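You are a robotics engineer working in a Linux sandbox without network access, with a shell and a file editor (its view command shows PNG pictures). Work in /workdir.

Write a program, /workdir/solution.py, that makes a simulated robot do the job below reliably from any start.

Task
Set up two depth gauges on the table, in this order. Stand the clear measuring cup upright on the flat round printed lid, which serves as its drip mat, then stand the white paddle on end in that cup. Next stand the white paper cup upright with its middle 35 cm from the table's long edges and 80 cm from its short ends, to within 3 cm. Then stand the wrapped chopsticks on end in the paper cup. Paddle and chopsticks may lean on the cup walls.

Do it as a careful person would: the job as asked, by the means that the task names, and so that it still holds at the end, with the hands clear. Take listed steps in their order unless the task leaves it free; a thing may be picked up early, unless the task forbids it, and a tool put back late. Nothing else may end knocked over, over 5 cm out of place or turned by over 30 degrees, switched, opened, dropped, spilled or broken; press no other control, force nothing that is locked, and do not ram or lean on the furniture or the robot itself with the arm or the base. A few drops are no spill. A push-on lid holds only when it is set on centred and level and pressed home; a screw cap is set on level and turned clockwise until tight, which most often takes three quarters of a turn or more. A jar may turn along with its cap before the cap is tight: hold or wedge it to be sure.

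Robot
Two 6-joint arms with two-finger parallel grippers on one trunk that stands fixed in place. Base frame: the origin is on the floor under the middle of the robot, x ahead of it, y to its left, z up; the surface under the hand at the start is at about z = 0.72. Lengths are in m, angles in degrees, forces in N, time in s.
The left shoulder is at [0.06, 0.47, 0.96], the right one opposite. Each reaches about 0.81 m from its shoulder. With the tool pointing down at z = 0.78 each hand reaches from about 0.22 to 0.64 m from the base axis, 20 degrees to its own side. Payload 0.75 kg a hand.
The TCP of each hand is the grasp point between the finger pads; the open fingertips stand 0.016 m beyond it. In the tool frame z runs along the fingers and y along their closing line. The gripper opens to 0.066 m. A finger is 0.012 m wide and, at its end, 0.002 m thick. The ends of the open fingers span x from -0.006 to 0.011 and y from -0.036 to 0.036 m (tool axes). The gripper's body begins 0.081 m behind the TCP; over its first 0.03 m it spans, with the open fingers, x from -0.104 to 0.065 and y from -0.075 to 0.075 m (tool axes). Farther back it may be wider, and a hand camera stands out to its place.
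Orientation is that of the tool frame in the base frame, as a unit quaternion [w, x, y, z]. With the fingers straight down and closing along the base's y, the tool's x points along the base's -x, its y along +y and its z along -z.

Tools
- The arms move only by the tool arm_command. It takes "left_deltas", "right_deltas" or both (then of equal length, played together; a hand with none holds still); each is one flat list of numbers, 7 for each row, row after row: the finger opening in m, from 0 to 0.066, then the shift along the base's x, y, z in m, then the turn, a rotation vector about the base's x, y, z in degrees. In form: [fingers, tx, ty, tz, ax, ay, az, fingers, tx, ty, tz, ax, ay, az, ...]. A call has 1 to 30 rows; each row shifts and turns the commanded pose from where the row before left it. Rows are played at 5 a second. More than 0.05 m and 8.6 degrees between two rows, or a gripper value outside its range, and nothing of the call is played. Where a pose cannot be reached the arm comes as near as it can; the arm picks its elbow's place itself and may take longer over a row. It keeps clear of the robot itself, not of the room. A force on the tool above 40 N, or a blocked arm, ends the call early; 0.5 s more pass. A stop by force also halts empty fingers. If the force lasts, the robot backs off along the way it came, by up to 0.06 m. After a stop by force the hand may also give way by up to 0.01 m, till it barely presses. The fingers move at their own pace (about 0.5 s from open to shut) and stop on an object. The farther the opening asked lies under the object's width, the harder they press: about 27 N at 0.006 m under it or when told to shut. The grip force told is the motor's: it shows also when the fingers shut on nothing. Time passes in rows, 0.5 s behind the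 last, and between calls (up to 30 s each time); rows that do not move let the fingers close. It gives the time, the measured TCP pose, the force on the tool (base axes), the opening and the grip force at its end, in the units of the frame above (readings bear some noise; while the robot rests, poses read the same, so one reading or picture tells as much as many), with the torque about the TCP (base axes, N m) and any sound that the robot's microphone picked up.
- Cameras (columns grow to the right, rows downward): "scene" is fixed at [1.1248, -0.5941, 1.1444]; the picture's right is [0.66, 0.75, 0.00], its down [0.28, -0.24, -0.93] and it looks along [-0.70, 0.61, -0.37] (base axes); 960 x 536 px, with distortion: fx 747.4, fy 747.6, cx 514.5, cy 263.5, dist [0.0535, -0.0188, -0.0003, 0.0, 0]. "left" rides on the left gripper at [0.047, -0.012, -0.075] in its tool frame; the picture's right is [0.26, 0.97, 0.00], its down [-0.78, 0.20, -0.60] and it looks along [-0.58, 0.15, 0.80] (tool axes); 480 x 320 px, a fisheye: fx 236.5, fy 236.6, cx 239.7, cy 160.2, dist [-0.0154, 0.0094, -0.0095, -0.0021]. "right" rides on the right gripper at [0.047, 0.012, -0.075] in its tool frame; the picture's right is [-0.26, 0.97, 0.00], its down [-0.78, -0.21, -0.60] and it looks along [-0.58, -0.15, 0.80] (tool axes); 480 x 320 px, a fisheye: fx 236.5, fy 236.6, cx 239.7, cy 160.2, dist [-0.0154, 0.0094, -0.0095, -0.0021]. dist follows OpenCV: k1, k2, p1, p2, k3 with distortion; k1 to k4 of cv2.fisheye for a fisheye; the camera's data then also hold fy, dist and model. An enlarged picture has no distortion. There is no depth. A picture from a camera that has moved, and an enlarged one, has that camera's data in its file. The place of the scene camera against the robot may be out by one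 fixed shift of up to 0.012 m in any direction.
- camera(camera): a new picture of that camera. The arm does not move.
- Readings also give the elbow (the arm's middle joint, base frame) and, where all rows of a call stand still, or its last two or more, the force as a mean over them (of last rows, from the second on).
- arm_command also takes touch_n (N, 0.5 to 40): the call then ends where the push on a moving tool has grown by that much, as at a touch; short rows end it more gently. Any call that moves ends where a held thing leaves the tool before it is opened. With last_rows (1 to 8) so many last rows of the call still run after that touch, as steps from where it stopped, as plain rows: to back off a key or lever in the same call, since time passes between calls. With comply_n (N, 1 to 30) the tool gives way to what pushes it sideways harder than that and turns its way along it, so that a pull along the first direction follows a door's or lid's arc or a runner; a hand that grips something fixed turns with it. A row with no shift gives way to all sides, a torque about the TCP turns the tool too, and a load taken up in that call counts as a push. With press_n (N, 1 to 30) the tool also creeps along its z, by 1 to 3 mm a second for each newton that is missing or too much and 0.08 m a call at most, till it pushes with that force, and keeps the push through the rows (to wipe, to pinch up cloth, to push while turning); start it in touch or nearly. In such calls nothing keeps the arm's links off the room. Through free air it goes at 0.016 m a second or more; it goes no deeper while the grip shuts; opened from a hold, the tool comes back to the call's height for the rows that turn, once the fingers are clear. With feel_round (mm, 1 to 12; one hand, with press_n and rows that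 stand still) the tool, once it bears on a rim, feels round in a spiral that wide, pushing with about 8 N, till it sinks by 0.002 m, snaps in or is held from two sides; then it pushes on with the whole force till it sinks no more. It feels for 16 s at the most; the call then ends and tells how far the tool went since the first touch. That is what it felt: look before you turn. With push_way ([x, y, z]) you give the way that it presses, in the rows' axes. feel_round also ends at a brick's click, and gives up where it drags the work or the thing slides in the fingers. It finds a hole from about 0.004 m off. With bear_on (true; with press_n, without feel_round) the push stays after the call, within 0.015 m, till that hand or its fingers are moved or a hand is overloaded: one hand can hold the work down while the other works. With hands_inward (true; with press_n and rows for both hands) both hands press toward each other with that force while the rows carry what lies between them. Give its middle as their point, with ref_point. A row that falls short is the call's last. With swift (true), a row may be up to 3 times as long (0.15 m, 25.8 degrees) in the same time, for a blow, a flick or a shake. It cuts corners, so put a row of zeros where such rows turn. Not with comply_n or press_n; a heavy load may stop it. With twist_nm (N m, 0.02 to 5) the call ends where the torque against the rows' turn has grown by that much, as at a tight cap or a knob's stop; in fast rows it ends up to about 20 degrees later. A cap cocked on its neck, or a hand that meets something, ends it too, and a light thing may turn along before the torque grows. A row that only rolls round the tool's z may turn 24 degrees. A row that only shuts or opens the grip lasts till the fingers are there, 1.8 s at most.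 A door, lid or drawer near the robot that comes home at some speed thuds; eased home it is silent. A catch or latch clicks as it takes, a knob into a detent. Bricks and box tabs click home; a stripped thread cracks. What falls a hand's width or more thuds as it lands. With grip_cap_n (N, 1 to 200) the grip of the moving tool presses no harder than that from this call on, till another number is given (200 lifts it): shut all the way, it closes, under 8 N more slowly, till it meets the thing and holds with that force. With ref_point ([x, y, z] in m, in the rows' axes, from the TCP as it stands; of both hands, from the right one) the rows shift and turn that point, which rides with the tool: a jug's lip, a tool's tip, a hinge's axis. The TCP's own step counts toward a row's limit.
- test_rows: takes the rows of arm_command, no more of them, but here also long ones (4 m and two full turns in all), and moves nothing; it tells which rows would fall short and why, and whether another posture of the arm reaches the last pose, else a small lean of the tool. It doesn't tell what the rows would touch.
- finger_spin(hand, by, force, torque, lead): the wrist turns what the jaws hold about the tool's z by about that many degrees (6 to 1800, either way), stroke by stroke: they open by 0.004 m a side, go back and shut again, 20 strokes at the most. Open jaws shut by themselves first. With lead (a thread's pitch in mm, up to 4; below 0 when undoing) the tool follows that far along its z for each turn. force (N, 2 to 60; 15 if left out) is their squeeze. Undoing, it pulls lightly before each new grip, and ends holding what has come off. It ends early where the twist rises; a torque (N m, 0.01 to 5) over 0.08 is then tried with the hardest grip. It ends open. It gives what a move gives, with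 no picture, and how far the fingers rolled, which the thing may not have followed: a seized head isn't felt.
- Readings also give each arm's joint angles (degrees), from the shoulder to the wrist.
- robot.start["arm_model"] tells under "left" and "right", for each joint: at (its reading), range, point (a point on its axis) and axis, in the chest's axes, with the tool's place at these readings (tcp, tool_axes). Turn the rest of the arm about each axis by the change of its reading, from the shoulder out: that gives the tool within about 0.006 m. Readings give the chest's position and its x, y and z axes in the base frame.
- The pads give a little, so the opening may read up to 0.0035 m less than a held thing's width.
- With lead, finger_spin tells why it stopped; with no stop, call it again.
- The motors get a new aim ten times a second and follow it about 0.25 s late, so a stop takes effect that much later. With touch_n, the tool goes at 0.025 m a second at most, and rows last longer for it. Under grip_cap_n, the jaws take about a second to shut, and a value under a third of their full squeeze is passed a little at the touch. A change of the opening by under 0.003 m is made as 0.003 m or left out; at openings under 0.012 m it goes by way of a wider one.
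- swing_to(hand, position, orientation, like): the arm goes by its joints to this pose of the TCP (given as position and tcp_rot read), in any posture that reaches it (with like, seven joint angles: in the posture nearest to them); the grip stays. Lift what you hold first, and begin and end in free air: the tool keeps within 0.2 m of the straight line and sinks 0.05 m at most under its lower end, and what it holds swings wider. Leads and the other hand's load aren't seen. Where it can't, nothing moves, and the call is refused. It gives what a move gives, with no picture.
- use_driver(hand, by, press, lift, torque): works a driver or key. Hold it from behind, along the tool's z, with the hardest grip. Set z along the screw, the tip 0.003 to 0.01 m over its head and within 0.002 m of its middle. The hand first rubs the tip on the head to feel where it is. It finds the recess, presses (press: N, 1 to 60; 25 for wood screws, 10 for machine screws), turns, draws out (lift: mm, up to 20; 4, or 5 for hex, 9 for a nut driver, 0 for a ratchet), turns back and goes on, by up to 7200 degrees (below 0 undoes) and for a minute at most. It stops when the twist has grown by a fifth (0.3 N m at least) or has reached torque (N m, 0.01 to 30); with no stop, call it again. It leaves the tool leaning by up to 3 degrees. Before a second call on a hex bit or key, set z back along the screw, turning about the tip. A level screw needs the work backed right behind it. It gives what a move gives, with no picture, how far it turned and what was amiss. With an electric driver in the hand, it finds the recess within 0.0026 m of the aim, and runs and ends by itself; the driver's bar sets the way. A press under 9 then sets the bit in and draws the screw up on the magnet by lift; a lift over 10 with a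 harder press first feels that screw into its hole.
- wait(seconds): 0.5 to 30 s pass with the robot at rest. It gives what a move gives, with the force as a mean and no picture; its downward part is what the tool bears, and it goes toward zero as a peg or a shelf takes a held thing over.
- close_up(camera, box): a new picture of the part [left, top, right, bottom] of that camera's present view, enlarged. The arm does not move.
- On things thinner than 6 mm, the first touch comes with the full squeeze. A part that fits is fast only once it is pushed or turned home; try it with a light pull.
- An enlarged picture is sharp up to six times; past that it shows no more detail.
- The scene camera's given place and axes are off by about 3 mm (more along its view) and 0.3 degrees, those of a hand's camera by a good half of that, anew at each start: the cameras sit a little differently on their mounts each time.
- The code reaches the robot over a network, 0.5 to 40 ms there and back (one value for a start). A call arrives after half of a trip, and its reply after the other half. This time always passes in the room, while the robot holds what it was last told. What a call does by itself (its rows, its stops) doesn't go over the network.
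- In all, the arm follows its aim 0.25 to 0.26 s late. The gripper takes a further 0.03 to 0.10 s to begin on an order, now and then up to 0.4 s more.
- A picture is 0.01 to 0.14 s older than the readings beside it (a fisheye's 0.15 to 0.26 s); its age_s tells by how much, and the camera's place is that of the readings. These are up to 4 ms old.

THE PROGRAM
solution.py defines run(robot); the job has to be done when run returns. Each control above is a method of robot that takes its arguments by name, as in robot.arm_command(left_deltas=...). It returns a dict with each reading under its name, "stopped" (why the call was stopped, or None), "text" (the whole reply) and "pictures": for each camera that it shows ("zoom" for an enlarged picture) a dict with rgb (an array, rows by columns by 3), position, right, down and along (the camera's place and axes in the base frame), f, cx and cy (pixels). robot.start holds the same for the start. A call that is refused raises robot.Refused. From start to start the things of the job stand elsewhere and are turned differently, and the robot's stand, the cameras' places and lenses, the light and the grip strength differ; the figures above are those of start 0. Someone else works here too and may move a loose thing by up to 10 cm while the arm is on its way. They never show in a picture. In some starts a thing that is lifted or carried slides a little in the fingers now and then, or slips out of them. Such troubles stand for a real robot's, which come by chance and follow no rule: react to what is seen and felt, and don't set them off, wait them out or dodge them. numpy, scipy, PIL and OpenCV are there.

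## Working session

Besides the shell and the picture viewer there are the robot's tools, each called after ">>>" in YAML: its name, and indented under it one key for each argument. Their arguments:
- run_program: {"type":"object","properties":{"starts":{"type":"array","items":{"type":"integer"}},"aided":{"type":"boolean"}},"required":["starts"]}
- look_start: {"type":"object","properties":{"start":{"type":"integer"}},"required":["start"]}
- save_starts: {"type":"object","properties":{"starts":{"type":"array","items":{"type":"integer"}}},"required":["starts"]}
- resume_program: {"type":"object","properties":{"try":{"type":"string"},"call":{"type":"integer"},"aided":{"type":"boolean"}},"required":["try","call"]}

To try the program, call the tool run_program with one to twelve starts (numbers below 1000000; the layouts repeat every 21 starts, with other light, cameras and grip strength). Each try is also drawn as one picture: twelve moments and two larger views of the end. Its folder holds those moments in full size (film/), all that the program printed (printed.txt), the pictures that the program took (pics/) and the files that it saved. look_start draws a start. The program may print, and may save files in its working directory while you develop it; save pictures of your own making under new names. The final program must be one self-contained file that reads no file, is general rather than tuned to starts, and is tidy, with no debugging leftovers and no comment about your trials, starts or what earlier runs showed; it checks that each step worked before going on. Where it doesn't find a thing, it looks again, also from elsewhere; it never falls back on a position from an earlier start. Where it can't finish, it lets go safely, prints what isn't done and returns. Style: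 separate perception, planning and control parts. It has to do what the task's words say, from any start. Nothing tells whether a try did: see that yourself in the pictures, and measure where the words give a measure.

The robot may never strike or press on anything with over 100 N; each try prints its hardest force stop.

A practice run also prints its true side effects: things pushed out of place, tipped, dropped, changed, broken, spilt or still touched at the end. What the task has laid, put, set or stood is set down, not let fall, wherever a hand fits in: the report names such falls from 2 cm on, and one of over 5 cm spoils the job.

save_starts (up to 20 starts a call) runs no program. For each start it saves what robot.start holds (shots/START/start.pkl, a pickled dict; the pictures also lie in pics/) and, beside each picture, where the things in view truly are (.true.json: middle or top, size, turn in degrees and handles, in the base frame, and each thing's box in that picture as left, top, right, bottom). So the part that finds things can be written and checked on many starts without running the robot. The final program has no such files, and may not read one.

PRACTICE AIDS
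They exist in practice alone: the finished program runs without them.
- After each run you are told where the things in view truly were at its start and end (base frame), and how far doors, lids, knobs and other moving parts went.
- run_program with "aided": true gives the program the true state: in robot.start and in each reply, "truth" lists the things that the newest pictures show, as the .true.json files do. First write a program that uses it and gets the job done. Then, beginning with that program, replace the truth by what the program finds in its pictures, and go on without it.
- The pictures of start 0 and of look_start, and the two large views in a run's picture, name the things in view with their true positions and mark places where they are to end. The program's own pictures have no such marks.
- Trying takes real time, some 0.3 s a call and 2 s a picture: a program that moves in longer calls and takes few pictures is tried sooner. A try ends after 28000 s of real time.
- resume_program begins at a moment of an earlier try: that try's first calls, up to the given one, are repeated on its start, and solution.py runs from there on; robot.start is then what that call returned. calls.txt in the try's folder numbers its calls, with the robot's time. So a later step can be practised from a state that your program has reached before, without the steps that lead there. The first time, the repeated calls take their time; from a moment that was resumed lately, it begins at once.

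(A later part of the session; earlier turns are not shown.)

```bash
cd /workdir; sed -n 560,1130p solution.py
```

```text
    the cup that it stands in, or None. Things that have not been seen where they are
    believed to be are in doubted.
    """
    ARM_ERRORS = {"offset": np.array([1.2, 1.2, 1.5, 3.0, 3.0, 3.0]) * DEG,
                  "sag": np.array([0, 1.5, 1.5, 5, 5, 15]) * DEG,
                  "base": [0.012] * 3,
                  "rest": [0.0015] * 3 + [0.4 * DEG] * 3,
                  "mount": [0.0015] * 3 + [0.2 * DEG] * 3}
    SCENE_ERROR = [0.007] * 3 + [0.3 * DEG] * 3
    TABLE_ERROR = [0.07, 0.1, 0, 0, 0, 3 * DEG]

    def __init__(self, start):
        self.linkages = {side: Linkage(start, side) for side in SIDES}
        blocks = {"scene": self.SCENE_ERROR, TABLE: self.TABLE_ERROR}
        blocks.update(dict.fromkeys(THINGS, [0] * 6))
        blocks.update({(side, name): sigmas
                       for side in SIDES for name, sigmas in self.ARM_ERRORS.items()})
        ends = np.cumsum([len(sigmas) for sigmas in blocks.values()])
        self.at = {key: slice(end - len(blocks[key]), end) for key, end in zip(blocks, ends)}
        self.mean = np.zeros(ends[-1])
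        self.cov = np.diag(np.concatenate(list(blocks.values())) ** 2)
        self.joints, self.doubted = {}, set(THINGS)
        self.anchor, self.holder = {TABLE: shift(0.52, 0, TABLE_Z)}, {TABLE: None}
        self.scene = Picture("scene", start["pictures"]["scene"])
        self.note_readings(start)
        for side in SIDES:
            self._trust_plain_posture(side)

    def _trust_plain_posture(self, side):
        """With the fingers pointing down, the TCP is read right to some millimetres."""
        linkage = self.linkages[side]
        read = shift(0.45, linkage.base[Y] / 2, 0.8) @ turn(Y, np.pi)
        joints = linkage.solve(read)
        slopes = self._slopes(lambda state: self.hand(side, joints, state), [side])
        self._update(slopes, np.diag([1, 1, 1, 0, 0, 0]) / 0.005 ** 2, np.zeros(6))

    # -- poses -------------------------------------------------------------------------

    def _bend(self, side, joints, state):
        return (state[self.at[side, "offset"]]
                + state[self.at[side, "sag"]] * self.linkages[side].levers(joints))

    def hand(self, side, joints=None, state=None):
        """Where the TCP truly is at these joint readings."""
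        joints = self.joints[side] if joints is None else joints
        state = self.mean if state is None else state
        tcp = self.linkages[side].tcp(joints + self._bend(side, joints, state))
        return shift(*state[self.at[side, "base"]]) @ tcp @ nudge(state[self.at[side, "rest"]])

    def joints_for(self, side, pose):
        """The joint readings at which the TCP truly is at the pose(s)."""
        tcp = (shift(*-self.mean[self.at[side, "base"]]) @ pose
               @ np.linalg.inv(nudge(self.mean[self.at[side, "rest"]])))
        joints = self.linkages[side].solve(tcp)
        return joints - self._bend(side, joints, self.mean)

    def camera(self, picture, state=None):
        """Where the camera of a picture that was just taken truly is."""
        state = self.mean if state is None else state
        side = picture.camera
        if side == "scene":
            return picture.pose @ nudge(state[self.at["scene"]])
        mount = np.linalg.inv(self.linkages[side].tcp(self.joints[side])) @ picture.pose
        return self.hand(side, state=state) @ mount @ nudge(state[self.at[side, "mount"]])

    def pose(self, thing, state=None):
        state = self.mean if state is None else state
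        frame = self._frame(self.holder[thing], state)
        return frame @ self.anchor[thing] @ nudge(state[self.at[thing]])

    def _frame(self, holder, state=None):
        if holder in SIDES:
            return self.hand(holder, state=state)
        return self.pose(holder, state) if holder else np.eye(4)

    def points(self, thing):
        return moved(self.pose(thing), thing.body)

    def grasp(self, thing):
        """The TCP in the frame of the thing that it holds."""
        return np.linalg.inv(self.pose(thing)) @ self.hand(self.holder[thing])

    def knows(self, thing):
        return thing in self.holder

    def rests(self, thing):
        return self.knows(thing) and not self.holder[thing]

    def load(self, side):
        """The thing in that hand, if any."""
        return next((thing for thing, holder in self.holder.items() if holder == side), None)

    def sigmas(self, thing):
        """Standard deviations of a thing's pose, in its own axes."""
        return np.sqrt(np.diag(self.cov)[self.at[thing]])

    def play(self, thing):
        """How a thing may shift unnoticed, as a covariance."""
        holder = self.holder[thing]
        if holder in CUPS:
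            cup = np.linalg.inv(self.anchor[thing])
            return scatter([0.0015] * 3, [1.5, 1.5, 9], cup) + scatter([0.005, 0, 0], [12, 4, 0])
        if holder and thing.is_round:
            grasp = self.grasp(thing)
            return (scatter([0.004, 0.0007, 0.004], [1.5, 6, 1.5], grasp)
                    + scatter([0, 0, 0], [0, 0, 10], shift(*grasp[:3, 3])))
        if holder:
            return scatter([0.01, 0.0007, 0.003], [1, 10, 1.5], shift(self.grasp(thing)[X, 3]))
        if thing.is_round:
            return scatter([0.007, 0.007, 0.0003], [0, 0, 0])
        return scatter([0.015, 0.007, 0.0003], [0, 0, 4])

    def distance(self, thing, point):
        """How far a point is from a thing's origin, seen from above."""
        return length(self.pose(thing)[:2, 3] - point[:2]) if self.knows(thing) else np.inf

    def cup_under(self, stick):
        foot = lowest(self.points(stick))
        return next((cup for cup in CUPS if self.distance(cup, foot) < cup.top), None)

    def grounded(self, thing, pose):
        """The pose set level on what is under it, the lid or the table."""
        on_lid = thing is not LID and self.distance(LID, pose[:3, 3]) < LID.radius
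        return shift(*pose[:2, 3], TABLE_Z + on_lid * LID.height) @ turn(Z, heading(pose[:3, X]))

    def is_bare(self, points):
        """Whether the latest scene picture shows bare table at these points."""
        view = np.linalg.inv(self.camera(self.scene))
        cells, inside = self.scene.cells(self.scene.project(moved(view, points)))
        return inside & self.scene.top[cells]

    # -- changes -----------------------------------------------------------------------

    def note_readings(self, reply):
        for side in SIDES:
            joints = self.linkages[side].read(reply)
            kept = np.exp(-length(joints - self.joints.get(side, joints)) / (40 * DEG))
            at = self.at[side, "rest"]
            self.mean[at] *= kept
            self.cov[at] *= kept
            self.cov[:, at] *= kept
            self.cov[at, at] += (1 - kept ** 2) * np.diag(self.ARM_ERRORS["rest"]) ** 2
            self.joints[side] = joints

    def assume(self, thing, pose, holder=None):
        """Forget all that is known of a thing and take it to be about at a pose."""
        at = self.at[thing]
        self.mean[at] = self.cov[at] = self.cov[:, at] = 0
        self.holder[thing], self.anchor[thing] = holder, np.linalg.inv(self._frame(holder)) @ pose
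        self.loosen(thing)
        self.doubted.add(thing)

    def loosen(self, thing, leeway=1):
        """Allow for a thing having moved by so many times its play."""
        self.cov[self.at[thing], self.at[thing]] += leeway ** 2 * self.play(thing)

    def lean(self, stick, cup, pose):
        """A stick comes to rest in a cup, on the side that it leans to at a pose."""
        rests = self.pose(cup) @ stick.leaning_poses(cup)
        self.assume(stick, rests[np.argmax(rests[:, :3, X] @ pose[:3, X])], holder=cup)

    def let_go(self, thing):
        """A thing leaves the fingers and settles on what is under it."""
        cup = None if thing.is_round else self.cup_under(thing)
        if cup:
            self.lean(thing, cup, self.pose(thing))
        else:
            self.assume(thing, self.grounded(thing, self.pose(thing)))

    def expect(self, picture, thing):
        """A thing's pose in a camera's frame, its covariance, and its slopes by the state."""
        def relative(state):
            return np.linalg.inv(self.camera(picture, state)) @ self.pose(thing, state)

        slopes = self._slopes(relative, [thing, picture.camera, self.holder[thing]])
        return relative(self.mean), slopes @ self.cov @ slopes.T, slopes

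    def absorb(self, fit, slopes):
        """Take in a fit, allowing for the outline not being quite the thing's own."""
        misfit = np.diag([0.0005] * 3 + [0.15 * DEG] * 3) ** 2
        soften = np.linalg.inv(np.eye(6) + fit.information @ misfit)
        self._update(slopes, soften @ fit.information, soften @ fit.pull)

    def _update(self, slopes, information, pull):
        gain = self.cov @ slopes.T @ np.linalg.inv(
            np.eye(6) + information @ slopes @ self.cov @ slopes.T)
        self.mean = self.mean + gain @ pull
        cov = self.cov - gain @ information @ slopes @ self.cov
        self.cov = (cov + cov.T) / 2

    def _slopes(self, pose_of, owners):
        """How a pose is nudged by each part of the state that belongs to the owners."""
        pose, slopes = pose_of(self.mean), np.zeros((6, len(self.mean)))
        for key, at in self.at.items():
            if (key[0] if isinstance(key, tuple) else key) in owners:
                for index in range(at.start, at.stop):
                    state = self.mean.copy()
                    state[index] += 1e-6
                    slopes[:, index] = step_between(pose, pose_of(state)) / 1e-6
        return slopes


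# ======================================================================================
# Perception: looking
# ======================================================================================

class Sight(IntEnum):
    """What a picture says of a thing at its believed place; a higher value overrules."""
    HIDDEN, ABSENT, SEEN = range(3)


class Eyes:
    """Takes pictures and keeps the belief in line with them."""
    COARSEST = 400      # pixels a metre that it takes to tell whether a thing has moved
    FINEST = 1400       # pixels a metre; the outlines are no truer than that
    SUPPORT = 0.6       # the least that a fit needs; one that is unlikely needs more

    def __init__(self, robot, belief):
        self.robot, self.belief = robot, belief
        self.lenses = {name: Picture(name, robot.start["pictures"][name]) for name in CAMERAS}
        self.whites = {name: lens.table_colour() for name, lens in self.lenses.items()}
        self.mounts = {side: np.linalg.inv(belief.hand(side)) @ self.lenses[side].pose
                       for side in SIDES}

    # -- pictures ----------------------------------------------------------------------

    def overview(self, camera):
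        """A whole picture; one from a hand also tells where the table's edges are."""
        data = self.robot.camera(camera=camera)["pictures"][camera]
        picture = Picture(camera, data, self.whites[camera])
        if camera in SIDES:
            expected, spread, slopes = self.belief.expect(picture, TABLE)
            fit = Fit(picture, TABLE, expected, spread, guesses=2500)
            if fit.seen > 0.1 and fit.support > 0.84 and fit.surprise < 25:
                self.belief.absorb(fit, slopes)
        else:
            self.belief.scene = picture
        return picture

    def close_up(self, camera, thing, pose):
        """An enlarged picture of a thing at a pose, or None if that is out of view."""
        lens = self.lenses[camera]
        eye = lens.pose if camera == "scene" else self.belief.hand(camera) @ self.mounts[camera]
        points = moved(np.linalg.inv(eye) @ pose, thing.body)
        pixels, distance = lens.project(points), length(points).mean()
        inside = lens.cells(pixels)[1]
        if inside.mean() < 0.4:
            return None
        margin = 0.035 * lens.focal / distance
        box = [pixels[inside].min(0) - margin, pixels[inside].max(0) + margin]
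        box = np.clip(box, 0, lens.size).astype(int).ravel().tolist()
        zoom = self.robot.close_up(camera=camera, box=box)["pictures"]["zoom"]
        return Picture(camera, zoom, self.whites[camera], self.FINEST * distance)

    # -- things that are about where they are believed to be ---------------------------

    def look(self, things, cameras):
        """Measure things afresh with each camera, and give those that are hidden from all.
        To a hand's camera, the other things serve as landmarks."""
        belief, sights = self.belief, dict.fromkeys(things, Sight.HIDDEN)
        for camera in cameras:
            picture = self.overview(camera)
            for other in filter(belief.rests, THINGS):
                if camera in SIDES and other not in belief.doubted.union(things):
                    self.measure(picture, other, may_move=False)
            for thing in things:
                sights[thing] = max(sights[thing], self.check(picture, thing))
        belief.doubted.update(thing for thing in things if sights[thing] == Sight.ABSENT)
        return [thing for thing in things if sights[thing] == Sight.HIDDEN]

    def check(self, picture, thing):
        """Measure a thing in a picture or, if that fails, in an enlarged one."""
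        sight = self.measure(picture, thing)
        if sight == Sight.SEEN:
            return sight
        closer = self.close_up(picture.camera, thing, self.belief.pose(thing))
        return self.measure(closer, thing) if closer else sight

    def measure(self, picture, thing, leeway=1, may_move=True):
        """Fit a thing within leeway times its play of where it is believed to be."""
        belief = self.belief
        expected, spread, slopes = belief.expect(picture, thing)
        points = moved(expected, thing.body)
        in_view = picture.cells(picture.project(points))[1].mean()
        if in_view < 0.25 or picture.focal[0] / length(points).mean() < self.COARSEST:
            return Sight.HIDDEN
        fit = Fit(picture, thing, expected, spread + leeway ** 2 * belief.play(thing),
                  self._covered(picture, thing, expected), guesses=1000 * leeway ** 2)
        has_moved = fit.surprise_under(spread) > 20
        needed = self.SUPPORT + 0.01 * fit.surprise + has_moved * (0.04 + 0.03 * leeway)
        if fit.seen < 0.3 or fit.support < needed or (has_moved and not may_move):
            return Sight.ABSENT if fit.seen > 0.4 else Sight.HIDDEN
        if belief.holder[thing] in CUPS:
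            belief.lean(thing, belief.holder[thing], belief.camera(picture) @ fit.pose)
        else:
            belief.loosen(thing, has_moved * leeway * np.sqrt(1 + fit.surprise))
            belief.absorb(fit, slopes)
        belief.doubted.discard(thing)
        return Sight.SEEN

    def _covered(self, picture, thing, expected):
        """Where cups are in front of a thing, or round it."""
        view = np.linalg.inv(self.belief.camera(picture))
        covered = np.zeros(picture.rgb.shape[:2], np.uint8)
        for cup in filter(self.belief.knows, set(CUPS) - {thing}):
            points = moved(view, self.belief.points(cup))
            if length(points).min() < length(expected[:3, 3]) + 0.03 and points[:, Z].min() > 0:
                cv2.fillConvexPoly(covered, cv2.convexHull(np.int32(picture.project(points))), 1)
        return covered > 0

    # -- things that may be anywhere ---------------------------------------------------

    def search(self, things, camera):
        """Look for things all over the table and widely round their last place."""
        picture = self.overview(camera)
        for thing in things:
            known = self.belief.knows(thing)
            if known and self.check(picture, thing) == Sight.SEEN:
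                continue
            if self.belief.holder.get(thing) not in SIDES and self._find_on_table(picture, thing):
                continue
            if known:
                self._find_nearby(picture, thing)

    def _find_nearby(self, picture, thing):
        belief, holder = self.belief, self.belief.holder[thing]
        if holder not in CUPS:
            self.measure(picture, thing, leeway=3)
            return
        pose = belief.pose(thing)
        for angle in (30, -30, 60, -60, 90, -90, 120, -120, 150, -150, 180, 0):
            belief.lean(thing, holder, turn(Z, angle * DEG) @ pose)
            if self.measure(picture, thing) == Sight.SEEN:
                return

    def _find_on_table(self, picture, thing):
        belief, camera = self.belief, self.belief.camera(picture)
        alike = [other for other in set(THINGS) - belief.doubted
                 if other.is_round == thing.is_round and {other, thing} != {LID, MEASURING_CUP}]
        poses = [belief.grounded(thing, pose)
                 for pose in scan_table(picture, camera, belief.pose(TABLE), thing)
                 if all(belief.distance(other, pose[:3, 3]) > 0.04 for other in alike)]
        slide, swivel = (0.007, 0) if thing.is_round else (0.015, 4)
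        for pose in poses[:3]:
            closer = self.close_up(picture.camera, thing, pose) or picture
            expected = np.linalg.inv(belief.camera(closer)) @ pose
            fit = Fit(closer, thing, expected, scatter([slide, 0.007, 0.004], [1, 1, swivel]),
                      self._covered(closer, thing, expected))
            if fit.seen > 0.6 and fit.support > self.SUPPORT and closer.tint(thing, fit.pose) > 0.3:
                belief.assume(thing, pose)
                belief.loosen(thing, leeway=5)
                belief.absorb(fit, belief.expect(closer, thing)[2])
                belief.doubted.discard(thing)
                return True
        return False


# ======================================================================================
# Planning: where things may be held, and where they may be put
# ======================================================================================

FINGERTIP = 0.016   # beyond the TCP
HOVER = 0.06        # of an empty hand over its grasp
CARRY = 0.035       # of a held thing over what it is lifted from or put on
BRINK = 0.02        # the same, at the last look before it is lowered
DRAW = 0.1          # by which a stick that lies too far off is drawn in

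# TCP poses in a thing's frame as the fingers come down (reach) and once shut (hold).
Grasps = namedtuple("Grasps", "reach hold opening cost")
# Poses of a thing in the frame of the base that is to bear it. It arrives by descent
# over them, and they lie by depth under the base's top.
Seats = namedtuple("Seats", "base poses cost descent depth", defaults=(CARRY, 0))
Move = namedtuple("Move", "side thing seats reach hold opening cost")


def rim_grasps(cup):
    """The cups are too wide for the gripper, so it pinches their wall."""
    azimuth, flip, tilt = grid(np.arange(0, 360, 15), [0, 180], np.arange(-60, 61, 15))
    z = cup.height - 0.008
    hold = (turn(Z, azimuth * DEG) @ shift(y=cup.radius_at(z) - 0.001, z=z) @ turn(X, -cup.slope)
            @ turn(Z, flip * DEG) @ turn(Y, np.pi - tilt * DEG))
    return Grasps(hold, hold, np.full(len(hold), cup.opening), (tilt / 40) ** 2 + (tilt / 52) ** 10)


def fingertips_down(tilt):
    """TCP pose(s) with the fingertips on the origin, leaning by degrees to point along x."""
    return (shift(z=0.006 * np.abs(np.sin(tilt * DEG))) @ turn(Y, np.pi - tilt * DEG)
            @ shift(z=-FINGERTIP))


def stick_grasps(stations, tilts, best_tilt, most_skew):
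    """Fingertip grasps across a lying stick, at stations (x, facing, cost). Fingers that
    come down askew turn the stick into line as they shut, which adds to the reach."""
    station, tilt, skew, roll = grid(range(len(stations)), tilts,
                                     range(-most_skew, most_skew + 1, 12), [0, -7, 7])
    x, facing, cost = np.array(stations)[station].T
    place, fingers = shift(x=x) @ turn(Z, facing * DEG), fingertips_down(tilt)
    return Grasps(place @ turn(Z, skew * DEG) @ turn(X, roll * DEG) @ fingers, place @ fingers,
                  Stick.opening + 0.018 * (skew / 48) ** 2,
                  cost + ((tilt - best_tilt) / 30) ** 2 + np.abs(skew) / 10 + np.abs(roll) / 3)


def drawing_touches(stick, shoulder):
    """TCP poses with the flat of the shut fingertips on a lying stick, pointing away from
    a shoulder, and their costs. The deeper past its near edge, the less they slide off."""
    share, depth, tilt, roll = grid(np.linspace(-0.9, 0.9, 19), np.linspace(0.005, 0.015, 6),
                                    [30, 40, 45, 48, 51], [-90, 90])
    spine = np.outer(share, [stick.half_length, 0, 0])
    to_edge = KDTree(stick.border).query(spine)[0]
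    touches = (shift(spine[:, X], 0, stick.height) @ turn(Z, heading(spine - shoulder))
               @ shift(x=depth - to_edge) @ fingertips_down(tilt) @ turn(Z, roll * DEG))
    return touches, 70 * np.exp(-depth / 0.004)


def standing_grasps(thing):
    """Grasps by which a thing can be stood up. A stick points into the hand camera's view."""
    if thing.is_round:
        return rim_grasps(thing)
    x = thing.half_length - 0.03
    stations = [(-x, 0, 0)] + [(x, 180, 1)] * thing.reversible
    return stick_grasps(stations, range(0, 41, 10), best_tilt=20, most_skew=24)


def shifting_grasps(thing):
    """Grasps by which a thing can be put elsewhere on the table."""
    if thing.is_round:
        return rim_grasps(thing)
    places = [-0.09, -0.04, 0.01] + [0.05, 0.09] * thing.reversible
    stations = [(x, facing, (x / 0.08) ** 2) for x in places for facing in (0, 180)]
    tilts = (-45, -35, -25, -15, 0, 15, 25, 35, 45)
    return stick_grasps(stations, tilts, best_tilt=0, most_skew=48)


def cup_seats(base):
    poses = shift(z=base.height) @ turn(Z, np.arange(0, 360, 15) * DEG)
    return Seats(base, poses, np.zeros(len(poses)))


def stick_seats(stick, cup):
    """A stick is let go leaning almost on the rim, so that it cannot knock the cup over."""
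    poses = stick.leaning_poses(cup, wall_gap=0.012, rim_gap=0.008)
    depth = cup.height - cup.floor
    return Seats(cup, poses, np.zeros(len(poses)), depth + HOVER, depth)


# ======================================================================================
# Planning: postures, paths and the choice of a move
# ======================================================================================

def corners(box):
    return np.transpose(grid(*np.transpose(box)))


def bounds(points):
    return points.min(0), points.max(0)


def gap(points, box):
    """The least distance of points from a box, which is given by two corners."""
    low, high = np.float32(box)
    outside = np.maximum(np.maximum(low - points, points - high), 0)
    return np.sqrt(np.einsum("...i,...i", outside, outside).min(-1, initial=1))


class Planner:
    """Chooses among grasps, seats and paths by their cost; what can't be done costs inf."""
    FINGERS = [((-0.008, -0.028, -0.02), (0.012, 0.028, 0.016)),
               ((-0.02, -0.05, -0.081), (0.025, 0.05, -0.02))]
    HAND = [((-0.025, -0.075, -0.14), (0.065, 0.075, -0.075)),
            ((-0.104, -0.035, -0.15), (0.0, 0.035, -0.081)),
            ((-0.04, -0.04, -0.23), (0.04, 0.04, -0.14))]
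    FOREARM = ((-0.035, -0.035, 0.0), (0.035, 0.035, 0.3))
    ROBOT_BODY = [((-0.2, -0.62, 0.78), (0.175, 0.62, 0.84)),
                  ((-0.15, -0.04, 0.84), (0.03, 0.04, 2.0)),
                  ((0.0, 0.4, 0.84), (0.13, 0.54, 1.0)),
                  ((0.0, -0.54, 0.84), (0.13, -0.4, 1.0))]
    LEAST_ROOM, LOAD_SWAY = 0.008, 0.02
    RELAY_COST = 2.5
    # Of each joint's range, this much is better kept for corrections, and this much must be.
    RESERVE = np.array([3, 5, 19, 3, 6, 5]) * DEG
    SPARE = np.array([1, 2, 6, 1, 2, 2]) * DEG
    ELBOW_AID = 2 * DEG     # past the shoulder's limit, the elbow can lower the hand instead
    BENT = 34 * DEG         # of the elbow

    def __init__(self, belief):
        self.belief = belief
        self.random = np.random.default_rng(0)
        self.latest_aim = []    # (side, joints), once there is one
        self.shunned = []

    # -- postures ----------------------------------------------------------------------

    def strain(self, side, joints, spare=SPARE):
        """The cost of postures by their nearness to limits and singularities."""
        linkage = self.belief.linkages[side]
        low, high = linkage.limits.copy()
        low[2], low[4], high[4] = linkage.crank + 10 * DEG, 7 * DEG, 113 * DEG
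        high[1] += self.ELBOW_AID
        margin = np.nan_to_num(np.minimum(joints - low, high - joints), nan=-1)
        cost = (1.5 * np.exp((self.RESERVE - margin) / (6 * DEG)).sum(-1)
                + (joints[..., 3] / (130 * DEG)) ** 2 + (joints[..., 5] / (250 * DEG)) ** 2)
        for arm, posture in self.shunned:
            cost += (arm == side) * 2 * np.exp(-(length(joints - posture) / (30 * DEG)) ** 2)
        return np.where((margin > spare).all(-1), cost, np.inf)

    def shun(self):
        """Make the posture last aimed at costlier, so that what failed is done another way."""
        self.shunned += self.latest_aim

    def room(self, side, joints, handled=None):
        """The least gap round the arm and its load. A thing that is being handled is no
        obstacle, and the fingers may then touch the table."""
        belief, load = self.belief, self.belief.load(side)
        hand = belief.hand(side, joints)
        points = self._things_but(handled or load)
        if not handled:
            points = np.vstack([points, self._arm_points(other_side(side))])
        points = points[length(points - belief.linkages[side].base) < 0.95]
        near = np.float32(moved(np.linalg.inv(hand), points))
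        gaps = [gap(near, box) for box in self.FINGERS + self.HAND]
        elbow = belief.linkages[side].frames(joints)[1]
        gaps.append(gap(moved(np.linalg.inv(elbow), points), self.FOREARM))
        own = [corners(box) for box in self.FINGERS + self.HAND]
        if load and not handled:
            grasp = belief.grasp(load)
            gaps.append(gap(moved(grasp, near), bounds(load.body)) - self.LOAD_SWAY)
            own.append(moved(np.linalg.inv(grasp), load.body))
        own = [np.float32(moved(hand, part)) for part in own]
        gaps += [gap(part, box) for part in own for box in self.ROBOT_BODY]
        gaps += [part[..., Z].min(-1) - TABLE_Z
                 for part in own[len(self.FINGERS) if handled else 0:]]
        return np.min(gaps, axis=0)

    def headroom(self, thing):
        """How far a held thing's lowest point is above the table, or above a thing there."""
        foot = lowest(self.belief.points(thing))
        others = self._things_but(thing)
        return foot[Z] - others[length((others - foot)[:, :2]) < 0.05, Z].max(initial=TABLE_Z)

    def _things_but(self, spared):
        """Points all over the other things, but for a stick that rides in a carried cup."""
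        holder = self.belief.holder
        return np.vstack([np.empty((0, 3))] + [
            self.belief.points(thing) for thing in filter(self.belief.knows, THINGS)
            if thing is not spared and not holder.get(holder[thing])])

    def _arm_points(self, side):
        _, elbow, wrist, tcp = self.belief.linkages[side].frames(self.belief.joints[side])
        return np.vstack([np.linspace(elbow[:3, 3], wrist[:3, 3], 6)]
                         + [moved(tcp, corners(box)) for box in self.FINGERS + self.HAND])

    def _effort(self, side, thing, poses, rise):
        """The cost of handling a thing at TCP poses, coming straight down on them."""
        joints = self.belief.joints_for(side, poses)
        above = self.belief.joints_for(side, shift(z=max(rise, HOVER)) @ poses)
        cost = (self.strain(side, joints) + self.strain(side, above)) / 2
        able = np.isfinite(cost)
        room = self.room(side, joints[able], thing) - self.LEAST_ROOM
        swing = np.abs(joints - above)[able].max(-1)
        cost[able] += np.where(room > 0, 3 * np.exp(-np.abs(room) / 0.012), np.inf) + swing ** 2
        return cost

    # -- paths -------------------------------------------------------------------------

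    def posture(self, side, pose):
        joints = self.belief.joints_for(side, pose)
        if not np.isfinite(self.strain(side, joints, spare=0)).all():
            raise Setback(f"the {side} hand does not reach there")
        self.latest_aim = [(side, joints.reshape(-1, 6)[-1])]
        excess = np.maximum(joints[..., 1:2] - self.belief.linkages[side].limits[1, 1], 0)
        return joints + excess * [0, -1, 1.7, 0, 0, 0]
```

View /workdir/runs/035_start400/film.png

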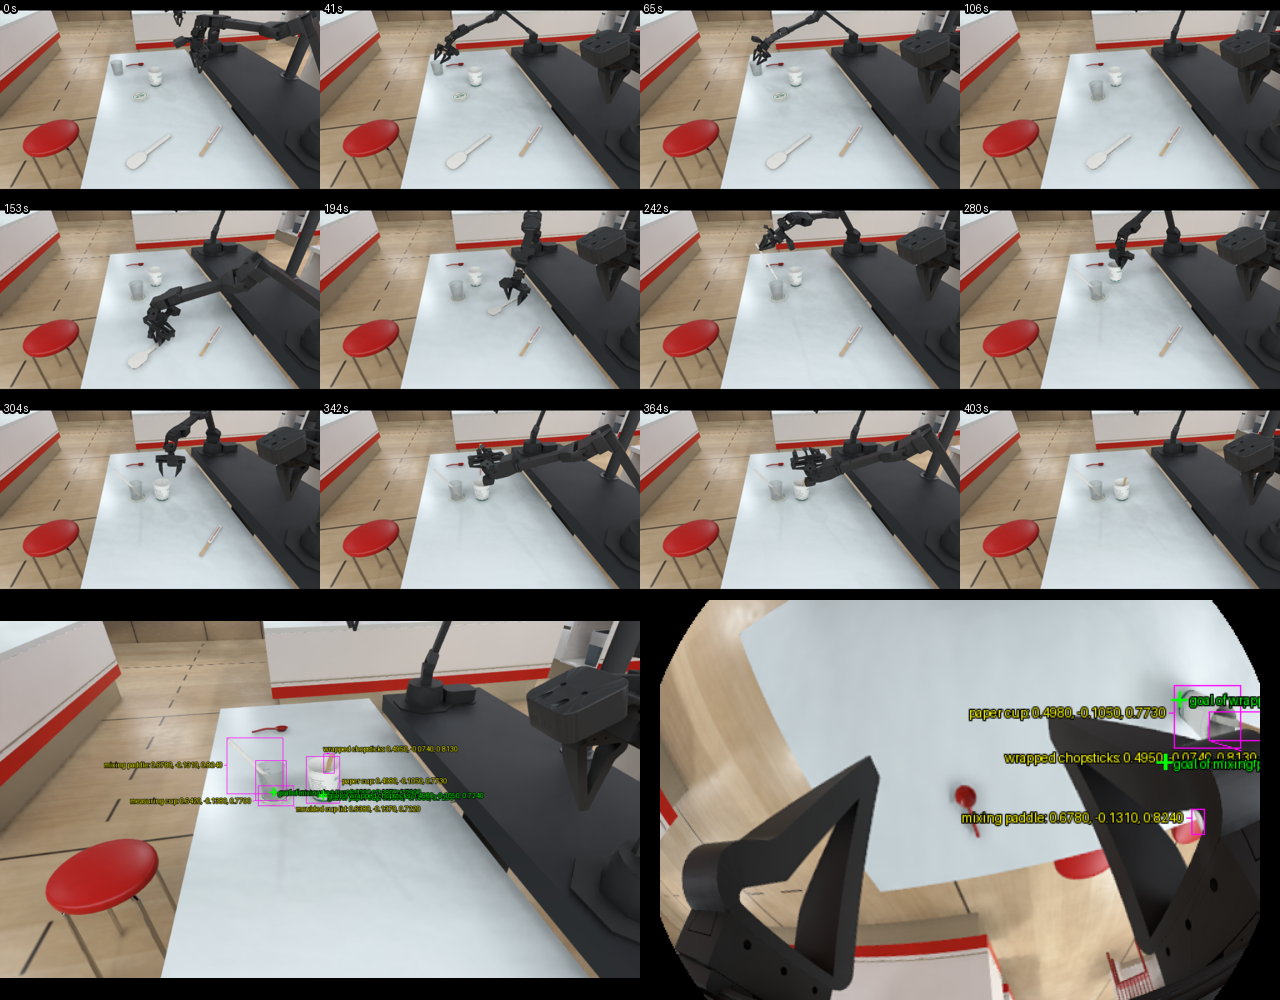

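```bash
cd /workdir; sed -n 1130,1700p solution.py
```

```text
        return joints + excess * [0, -1, 1.7, 0, 0, 0]

    def eased(self, side, pose):
        """The pose, leaning about a load's foot by the few degrees that keep the elbow bent."""
        belief, load, tcp = self.belief, self.belief.load(side), pose[:3, 3]
        foot = lowest(belief.points(load))[Z] - belief.hand(side)[Z, 3] if load else 0
        pivot = shift(*tcp) @ shift(z=foot) @ turn(Z, heading(belief.linkages[side].base - tcp))
        poses = pivot @ turn(Y, np.linspace(0, 6, 13) * DEG) @ np.linalg.inv(pivot) @ pose
        return poses[np.argmax(belief.joints_for(side, poses)[:, 2] > self.BENT)]

    def line(self, side, pose):
        """Joint waypoints that take the TCP straight to a pose."""
        start = self.belief.hand(side)
        step = step_between(start, pose)
        shares = np.linspace(0, 1, 2 + int(length(step[:3]) / 0.02))[1:, None]
        return self.posture(side, start @ nudge(shares * step))

    def route(self, side, pose, tries=160):
        """Joint waypoints of a short, clear way to a pose; a load is not raised needlessly."""
        belief, load = self.belief, self.belief.load(side)
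        start, goal = belief.joints[side], self.posture(side, pose)
        random = self.random
        shares = np.sort(np.clip(random.uniform(-0.2, 1.2, (tries, 2, 1)), 0, 1), axis=1)
        detours = random.normal([0, 0, 1], 1, (tries, 1, 3)) + random.normal(0, 0.3, (tries, 2, 3))
        detours *= np.linspace(0, 0.4, tries)[:, None, None] ** 2
        vias = belief.joints_for(side, shift(*np.moveaxis(detours, -1, 0))
                                 @ belief.hand(side, start + shares * (goal - start)))
        ways = np.array([[start, *via, goal] for via in [(start, goal), *vias[
            np.isfinite(self.strain(side, vias)).all(1)]]])
        legs = np.diff(ways, axis=1)
        samples = ways[:, :-1, None] + legs[:, :, None] * np.linspace(0, 1, 14)[:, None]
        room = self.room(side, samples)
        burden = 1 + 30 * np.exp(-room / 0.012)
        if load:
            poses = belief.hand(side, samples) @ np.linalg.inv(belief.grasp(load))
            burden += 20 * (moved(poses, load.body)[..., Z].min(-1) - TABLE_Z)
        cost = np.sum(burden.mean(-1) * length(legs * [1, 1, 0.7, 0.3, 0.4, 0.2]), axis=1)
        needed = min(0.018, room[0, 0, 0], room[0, -1, -1]) - 0.003
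        cost[room.min((1, 2)) < needed] = np.inf
        if np.isfinite(cost.min()):
            return ways[cost.argmin(), 1:]
        if tries > 500:
            raise Setback(f"there is no clear way for the {side} hand")
        return self.route(side, pose, 2 * tries)

    # -- moves -------------------------------------------------------------------------

    def final_seats(self, thing, base):
        """Where a thing is to end. A stick leans away from the work that is yet to come."""
        if thing.is_round:
            return cup_seats(base)
        seats = stick_seats(thing, base)
        if base is not PAPER_CUP:
            tops = self.belief.pose(base) @ seats.poses @ shift(x=-thing.half_length)
            for place in (TABLE, PAPER_CUP):
                distances = np.array([self.belief.distance(place, top[:3, 3]) for top in tops])
                seats.cost[:] += 5 * np.exp(-(distances / 0.14) ** 2)
        return seats

    def free_seats(self, thing, around):
        """Free places on the table near a point. The chopsticks, which may have to wait
        for the paper cup, keep off its place."""
        table, taken = self.belief.pose(TABLE), self._things_but(thing)
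        if thing is CHOPSTICKS:
            taken = np.vstack([taken, moved(table, PAPER_CUP.body)])
        offsets = np.linspace(-0.16, 0.16, 5)
        x, y, yaw = grid(around[X] + offsets, around[Y] + offsets, np.arange(0, 360, 30) * DEG)
        poses = shift(x, y, TABLE_Z) @ turn(Z, yaw)
        room = gap(moved(np.linalg.inv(poses), taken), bounds(thing.body))
        bare = self.belief.is_bare(moved(poses, thing.body)).all(-1)
        cost = 2 * np.exp(-room / 0.04) + 1.5 * ~bare
        poses = np.linalg.inv(table) @ poses
        inside = TABLE.half_size - np.abs(moved(poses, thing.body)[..., :2])
        free = (room > 0.03) & (inside.min((1, 2)) > 0.05)
        return Seats(TABLE, poses[free], cost[free])

    def _seat_costs(self, side, thing, seats, holds):
        """A row for each seat and a column for each hold."""
        poses = (self.belief.pose(seats.base) @ seats.poses)[:, None] @ holds
        return self._effort(side, thing, poses, seats.descent) + seats.cost[:, None]

    def _move_costs(self, side, thing, origins, grasps, seats):
        """A row for each pose that the thing comes from and a column for each grasp."""
        cost = self._effort(side, thing, origins[:, None] @ grasps.reach, HOVER) + grasps.cost
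        useful = np.isfinite(cost).any(0)
        holds, which = np.unique(grasps.hold[useful], axis=0, return_inverse=True)
        cost[:, useful] += self._seat_costs(side, thing, seats, holds).min(0, initial=np.inf)[which]
        return cost

    def _sweep_costs(self, thing, grasps):
        """The cost of brushing other things as the shutting fingers turn a thing."""
        before = self.belief.points(thing)[::2]
        after = moved(self.belief.pose(thing) @ grasps.reach @ np.linalg.inv(grasps.hold),
                      thing.body[::2])
        room = KDTree(self._things_but(thing)).query(np.linspace(before, after, 4))[0].min((0, 2))
        return 6.0 * (room < min(0.015, 0.9 * room.max()))

    def _best_move(self, thing, grasps, seats):
        origin = self.belief.pose(thing)[None]
        cost = np.vstack([self._move_costs(side, thing, origin, grasps, seats) for side in SIDES])
        cost += self._sweep_costs(thing, grasps)
        side, best = np.unravel_index(cost.argmin(), cost.shape)
        return Move(SIDES[side], thing, seats,
                    grasps.reach[best], grasps.hold[best], grasps.opening[best], cost.min())

    def next_move(self, thing, base):
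        """The move that seats a thing on its base or, where that is awkward or out of
        reach, the one that lays it where either hand can take it on from; or None."""
        grasps, seats = standing_grasps(thing), self.final_seats(thing, base)
        move = self._best_move(thing, grasps, seats)
        if move.cost > 1.5 * self.RELAY_COST:
            relays = self._relay_seats(thing, grasps, seats)
            relay = self._best_move(thing, shifting_grasps(thing), relays)
            move = relay if relay.cost < move.cost else move
        return move if np.isfinite(move.cost) else None

    def drawing_touch(self, thing):
        """The side and the touch by which a stick that is too far off can be drawn in."""
        distance, side = min((self.belief.distance(thing, linkage.base), side)
                             for side, linkage in self.belief.linkages.items())
        if distance > 0.6 and not thing.is_round:
            pose, shoulder = self.belief.pose(thing), self.belief.linkages[side].base
            touches, cost = drawing_touches(thing, moved(np.linalg.inv(pose), shoulder))
            cost += self._effort(side, thing, pose @ touches, HOVER)
            if np.isfinite(cost).any():
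                return side, touches[cost.argmin()]
        raise Setback(f"neither hand can bring the {thing.name} to its place")

    def drawn_in(self, side):
        """The hand's pose with its fingertips drawn toward the shoulder, and more upright."""
        tips = self.belief.hand(side) @ shift(z=FINGERTIP)
        way = DRAW * unit((self.belief.linkages[side].base - tips[:3, 3])[:2])
        righting = nudge(np.r_[0, 0, 0, 18 * DEG * unit(np.cross(tips[Z, :3], [0, 0, 1]))])
        return shift(*way) @ tips @ righting @ shift(z=-FINGERTIP)

    def _relay_seats(self, thing, grasps, seats):
        """Free places between the arms, each with the cost of the move on from there."""
        relays = self.free_seats(thing, around=(0.42, 0.0))
        origins = self.belief.pose(TABLE) @ relays.poses
        square = np.isclose(grasps.reach, grasps.hold).all((1, 2))
        grasps = Grasps(*(part[square] for part in grasps))
        onward = [self._move_costs(side, thing, origins, grasps, seats) for side in SIDES]
        cost = relays.cost + np.min(onward, axis=(0, 2)) + self.RELAY_COST
        good = np.argsort(cost)[:100]
        return relays._replace(poses=relays.poses[good], cost=cost[good])

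    def best_seat(self, side, seats):
        """The seat that suits the way a thing really lies in the hand."""
        thing = self.belief.load(side)
        grasp = self.belief.grasp(thing)
        cost = self._seat_costs(side, thing, seats, grasp[None])[:, 0]
        joints = self.belief.joints_for(side, self.belief.pose(seats.base) @ seats.poses @ grasp)
        cost += 0.3 * np.nan_to_num(length(joints - self.belief.joints[side]))
        if not np.isfinite(cost).any():
            raise Setback(f"this grasp can't bring the {thing.name} to the {seats.base.name}")
        return seats.poses[cost.argmin()]


# ======================================================================================
# Control
# ======================================================================================

class Arm:
    """Plays joint paths on a soft arm whose joints trail their command by some play."""
    OPEN = 0.066
    BRISK, GENTLE, SLOW = 0.032, 0.012, 0.006   # metres a row
    PLAY = np.array([0.17, 1.0, 0.33, 0.25, 0.25, 0.3]) * DEG
    TOUCH_STEP = 0.003
    STRETCHED = 40 * DEG    # with the elbow straighter, friction alone can trip a force stop

    def __init__(self, robot, belief, planner, side):
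        self.robot, self.belief, self.planner, self.side = robot, belief, planner, side
        self.linkage = belief.linkages[side]
        self.lead = np.zeros(6)
        self.opening = self.width = self.grip_width = self.OPEN
        self.upthrust = self.drag = 0.0     # upward force read now, and in free sinking

    @property
    def joints(self):
        return self.belief.joints[self.side]

    @property
    def pose(self):
        return self.belief.hand(self.side)

    # -- motions -----------------------------------------------------------------------

    def travel(self, pose):
        """Go to a pose by a clear way."""
        for _ in range(4):
            if self._follow(self.planner.route(self.side, pose), self.BRISK):
                return
        raise Setback(f"the {self.side} arm is held up")

    def glide(self, pose, within=np.inf):
        """Go straight to a pose, and make up for how far off it the arm comes to rest."""
        pose = self.planner.eased(self.side, pose)
        for _ in range(3):
            self._follow(self.planner.line(self.side, pose), self.GENTLE)
            error = step_between(self.pose, pose)
            miss = max(length(error[:3]), 0.15 * length(error[3:])) - within
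            if miss < 0:
                break
        if miss > 0.01:
            raise Setback(f"the {self.side} arm is held up")

    def rise(self, height):
        self.glide(shift(z=height) @ self.pose, within=height / 4)

    def touch_down(self, pose, overshoot):
        """Sink to a pose, and a little past it at most, in small steps till the hand stalls.
        Friction stalls it too, so an early stall counts only if a push is felt or it recurs."""
        self.glide(shift(z=0.007) @ pose, within=0.003)
        stalls, lags, height = 0, [], self.pose[Z, 3] - pose[Z, 3]
        while height > -overshoot and len(lags) < 8:
            aim = height - self.TOUCH_STEP
            self.glide(shift(z=aim) @ pose)
            height = self.pose[Z, 3] - pose[Z, 3]
            lags.append(height - aim)
            stalls = stalls + 1 if lags[-1] > self.TOUCH_STEP / 2 else 0
            push = self.upthrust - self.drag
            if push > 7 or stalls + (push > 2 or height < 0.005 - overshoot) >= 2:
                break
        self._ease_off(sum(lags))

    def _ease_off(self, lag):
        """Bring the command back up to a hand that lags over it, so that it stops pushing."""
        steps = self._steps(np.array([self.joints + self.lead, self.joints]))
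        steps[:, Z] += np.clip(lag, 0, 2 * self.TOUCH_STEP)
        self.lead = np.zeros(6)
        self._send(steps)

    def wipe(self, pose):
        """Slide straight to a pose, bearing down lightly."""
        steps = self._rows(np.vstack([self.joints, self.planner.line(self.side, pose)]), self.SLOW)
        self._send(np.vstack([np.zeros((4, 6)), steps]), press_n=3, push_way=[0, 0, -1])

    def set_fingers(self, opening):
        self.opening = opening
        self._send(np.zeros((2, 6)))
        self.grip_width = self.width

    def release(self):
        load = self.belief.load(self.side)
        if load:
            self.belief.let_go(load)
        self.set_fingers(max(self.opening, (load or Cup).opening))

    # -- rows --------------------------------------------------------------------------

    def _follow(self, waypoints, pace):
        """Go through joint waypoints, taking up a joint's play wherever it turns round.
        Gives whether the motion ran to its end."""
        start, height = self.joints, self.pose[Z, 3]
        aims = [start + self.lead]
        for here, there in zip([start, *waypoints], waypoints):
            moving = np.abs(there - here) > 0.06 * DEG
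            self.lead = np.where(moving, np.sign(there - here) * self.PLAY, self.lead)
            aims += [here + self.lead, there + self.lead]
        if not self._send(self._rows(np.array(aims), pace)):
            return False
        self.lead = np.where(np.abs(self.joints - start) > 0.5 * DEG, self.lead,
                             np.clip(aims[-1] - self.joints, -self.PLAY, self.PLAY))
        if self.pose[Z, 3] < height - 0.018:
            self.drag = max(self.upthrust, 4.0)
        return True

    def _rows(self, aims, pace):
        """Shifts and turns that lead through the joint aims, easing in and out."""
        fine = np.vstack([np.linspace(a, b, 12) for a, b in zip(aims, aims[1:])])
        steps = self._steps(fine)
        sizes = np.max([length(steps[:, :3]), 0.25 * length(steps[:, 3:]),
                        0.22 * np.abs(np.diff(fine, axis=0)).max(1)], axis=0)
        covered = np.r_[0, np.cumsum(sizes)]
        count = int(covered[-1] / pace) + 3
        speeds = np.minimum(3, 1 + np.minimum(np.arange(count), np.arange(count)[::-1]))
        marks = np.r_[0, np.cumsum(speeds)] / speeds.sum() * covered[-1]
        return self._steps(np.transpose([np.interp(marks, covered, joint) for joint in fine.T]))

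    def _steps(self, joints):
        poses = self.linkage.tcp(joints)
        turns = Rotation.from_matrix(poses[1:, :3, :3] @ np.swapaxes(poses[:-1, :3, :3], 1, 2))
        return np.c_[np.diff(poses[:, :3, 3], axis=0), turns.as_rotvec()]

    def _send(self, steps, **options):
        """Play the steps and a last still row, so that pictures show the arm at rest.
        Gives whether all were played."""
        steps = np.vstack([steps, np.zeros(6)])
        rows = np.c_[np.full(len(steps), self.opening), steps[:, :3], steps[:, 3:] / DEG]
        for first in range(0, len(rows), 30):
            deltas = {f"{self.side}_deltas": rows[first:first + 30].ravel().tolist()}
            try:
                reply = self.robot.arm_command(**deltas, **options)
            except self.robot.Refused as refusal:
                raise Setback(f"a move was refused: {refusal}") from refusal
            self._heed(reply)
            if reply["stopped"]:
                return False
        return True

    def _heed(self, reply):
        self.belief.note_readings(reply)
        self.width = reply[f"{self.side}_gripper_width"]
        self.upthrust = reply[f"{self.side}_contact_force"][Z]
        load, stopped = self.belief.load(self.side), reply["stopped"] or ""
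        if stopped:
            self.lead = np.zeros(6)
        if load and ("left the tool" in stopped or self.width < 0.3 * self.grip_width):
            self.belief.let_go(load)
            raise Setback(f"the {load.name} slipped out of the fingers")
        if stopped and self.joints[2] > self.STRETCHED:
            raise Setback(f"the {self.side} arm {stopped}")


# ======================================================================================
# The job
# ======================================================================================

Step = namedtuple("Step", "base words")


class Job:
    """Puts each thing on its base, checking by sight and starting over after a setback."""
    STEPS = {MEASURING_CUP: Step(LID, "upright on the lid"),
             PADDLE: Step(MEASURING_CUP, "on end in the measuring cup"),
             PAPER_CUP: Step(TABLE, "upright in the middle of the table"),
             CHOPSTICKS: Step(PAPER_CUP, "on end in the paper cup")}
    ATTEMPTS = 9
    # How far off its mark a cup may stand when it has just been set down, and later on.
    SLACK, LATER_SLACK = 0.013, 0.018
    # Places of the left hand (x, y, z, turn) that overlook the table; it rests at the first.
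    LOOKOUTS = ((0.32, 0.55, 1.1, 0), (0.36, 0.40, 1.0, -50), (0.44, 0.60, 0.98, 25),
                (0.30, 0.22, 1.03, -20), (0.45, 0.30, 1.0, -110))

    def __init__(self, robot):
        self.belief = Belief(robot.start)
        self.eyes = Eyes(robot, self.belief)
        self.planner = Planner(self.belief)
        self.arms = {side: Arm(robot, self.belief, self.planner, side) for side in SIDES}
        self.to_do = list(self.STEPS)

    # -- steps -------------------------------------------------------------------------

    def run(self):
        """Always work at the first open step, so that one that comes undone is done again."""
        attempts = Counter()
        self.take_stock()
        while self.to_do and attempts[self.to_do[0]] < self.ATTEMPTS:
            attempts[self.to_do[0]] += 1
            self.attempt(self.to_do[0])
            self.take_stock()
            if not self.to_do:      # it has to hold with the hands clear, too
                self.free_hands()
                self.take_stock()
        self.free_hands()
        for thing in self.to_do:
            print(f"Not done: the {thing.name} {self.STEPS[thing].words}.")

    def attempt(self, thing):
        base = self.STEPS[thing].base
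        try:
            self.require(thing, base)
            move = self.planner.next_move(thing, base)
            if move:
                self.pick(move)
                self.deliver(move)
            else:
                self.draw_in(thing)
        except Setback as setback:
            self.note(setback)
            self.free_hands()

    def note(self, setback):
        print(f"Setback: {setback}.")
        self.planner.shun()

    def take_stock(self):
        self.survey()
        self.locate()
        self.to_do = [thing for thing in self.STEPS if not self.is_seated(thing)]

    def is_seated(self, thing):
        belief, base = self.belief, self.STEPS[thing].base
        if {thing, base} & belief.doubted:
            return False
        if base in CUPS:
            return belief.holder[thing] is base
        slack = self.SLACK if thing in self.to_do else self.LATER_SLACK
        return belief.rests(thing) and belief.distance(base, belief.pose(thing)[:3, 3]) < slack

    # -- looking -----------------------------------------------------------------------

    def overlook(self, side, lookout=0):
        x, y, z, yaw = self.LOOKOUTS[lookout]
        mirror = 1 if side == "left" else -1
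        pose = shift(x, y * mirror, z) @ turn(Z, yaw * mirror * DEG) @ turn(Y, np.pi)
        if length(step_between(self.arms[side].pose, pose)) > 0.1:
            self.arms[side].travel(pose)

    def survey(self):
        """See the table's edges from several sides, which also shows the arms' errors."""
        for lookouts in ((1, 2, 0), (4, 3, 2, 0)):
            if self.belief.sigmas(TABLE)[:2].max() > 0.008:
                for side in self.tour(lookouts):
                    self.eyes.overview(side)

    def tour(self, lookouts):
        """Take the empty hands from lookout to lookout; yields the one that has arrived."""
        for lookout, side in product(lookouts, SIDES):
            if not self.belief.load(side):
                with suppress(Setback):
                    self.overlook(side, lookout)
                yield side

    def locate(self):
        """Check on all things. Search for those that are not where they were believed to
        be, from other places if need be."""
        unseen = list(filter(self.belief.knows, THINGS))
        for camera in CAMERAS:
            unseen = unseen and self.eyes.look(unseen, [camera])
        cameras = chain(CAMERAS, self.tour((3, 4, 1, 2, 0)))
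        while self.belief.doubted and (camera := next(cameras, None)):
            self.eyes.search([thing for thing in THINGS if thing in self.belief.doubted], camera)

    def require(self, *things):
        for thing in things:
            if thing in self.belief.doubted:
                raise Setback(f"lost sight of the {thing.name}")

    def require_near(self, thing, pose):
        self.require(thing)
        if self.belief.distance(thing, pose[:3, 3]) > 0.03:
            raise Setback(f"the {thing.name} has moved")

    def confirm(self, side, thing):
        """Insist on seeing a thing where it is believed to be."""
        pose = self.belief.pose(thing)
        self.belief.doubted.add(thing)
        self.eyes.look([thing], [side, "scene"])
        self.require_near(thing, pose)

    def watch_load(self, side, base=TABLE):
        """See how a thing lies in the fingers now, and that its base is still in place."""
        belief, thing, pose = self.belief, self.belief.load(side), self.belief.pose(base)
        belief.loosen(thing, leeway=0.3)
        self.eyes.look([thing] if base is TABLE else [thing, base], [side, "scene"])
        for camera in (side, "scene"):
            if thing in belief.doubted:
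                self.eyes.search([thing], camera)
        self.require_near(base, pose)
        if base in CUPS:
            self.require(thing)
            if not self.is_seated(base):
                raise Setback(f"the {base.name} is no longer in its place")

    # -- handling ----------------------------------------------------------------------

    def approach(self, side, thing, reach):
        """Bring the hand close over a pose in a thing's frame; gives that pose as then seen."""
        def aim(height=0.0):
            return shift(z=height) @ self.belief.pose(thing) @ reach

        self.overlook(other_side(side))
        self.arms[side].travel(aim(HOVER))
        self.confirm(side, thing)
        self.arms[side].glide(aim(0.035 if thing.is_round else 0.025), within=0.004)
        self.confirm(side, thing)
        return aim()

    def draw_in(self, thing):
        side, touch = self.planner.drawing_touch(thing)
        arm, pose = self.arms[side], self.approach(side, thing, touch)
        arm.set_fingers(0)
        arm.touch_down(pose, overshoot=0.007)
        arm.wipe(self.planner.drawn_in(side))
        arm.rise(CARRY)
        self.free_hands()

    def pick(self, move):
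        side, thing, arm, belief = move.side, move.thing, self.arms[move.side], self.belief
        pose = self.approach(side, thing, move.reach)
        arm.opening = move.opening
        if thing.is_round:
            arm.glide(pose, within=0.002)
        else:
            arm.touch_down(pose, overshoot=0.007)
        arm.set_fingers(0)
        if not thing.grip_widths[0] < arm.width < thing.grip_widths[1]:
            raise Setback(f"the fingers have missed the {thing.name}")
        depth = (belief.holder[thing] or TABLE).height
        belief.assume(thing, arm.pose @ np.linalg.inv(move.hold), holder=side)
        arm.rise(depth + CARRY)
        self.watch_load(side)

    def deliver(self, move):
        """Seat the held thing. After a setback, keep hold of it and aim anew, unless its
        base is lost or an earlier step has come undone."""
        for retries in (2, 1, 0):
            try:
                return self.place(move.side, move.seats)
            except Setback as setback:
                if not (retries and self.belief.load(move.side)):
                    raise
                self.note(setback)
            self.lift_clear(move.side)
            self.take_stock()
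            self.require(move.seats.base)
            if self.to_do[0] is not move.thing:
                raise Setback("an earlier step has come undone")

    def place(self, side, seats):
        belief, arm, thing, base = self.belief, self.arms[side], self.belief.load(side), seats.base
        seat = self.planner.best_seat(side, seats)

        def aim(height=0.0):
            return shift(z=height) @ belief.pose(base) @ seat @ belief.grasp(thing)

        arm.travel(aim(seats.descent))
        self.watch_load(side, base)
        arm.glide(aim(seats.depth + BRINK), within=0.004)
        self.watch_load(side, base)
        if base in CUPS:
            arm.touch_down(aim(0.002), overshoot=0)
            self.eyes.look([base], [side, "scene"])
            self.require(base)
            if belief.cup_under(thing) is not base:
                raise Setback(f"the {base.name} is no longer under the {thing.name}")
        else:
            arm.touch_down(aim(), overshoot=0.002)
        arm.release()
        arm.rise(max(HOVER, seats.depth + CARRY))
        arm.set_fingers(Arm.OPEN)
        self.eyes.look([thing], [side])

    def lift_clear(self, side):
        """Raise a load till it is clear of what lies under it."""
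        height = CARRY - self.planner.headroom(self.belief.load(side))
        if height > 0.01:
            self.arms[side].rise(height)

    def put_down(self, side):
        """Set a load down on a free place or, failing that, on what is right under it."""
        arm, thing = self.arms[side], self.belief.load(side)
        with suppress(Setback):
            self.lift_clear(side)
            self.place(side, self.planner.free_seats(thing, self.belief.pose(thing)[:2, 3]))
        if self.belief.load(side):
            with suppress(Setback):
                arm.touch_down(shift(z=-self.planner.headroom(thing)) @ arm.pose, overshoot=0.002)

    def free_hands(self):
        """Let go safely of what is held, and take the hands away."""
        for side, arm in self.arms.items():
            if self.belief.load(side):
                self.put_down(side)
            with suppress(Setback):
                if arm.opening < Arm.OPEN:
                    arm.release()
                if arm.opening < Arm.OPEN or self.planner.room(side, arm.joints) < 0.02:
                    arm.rise(HOVER)
            arm.opening = Arm.OPEN
            with suppress(Setback):
                self.overlook(side)


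def run(robot):
    Job(robot).run()
```

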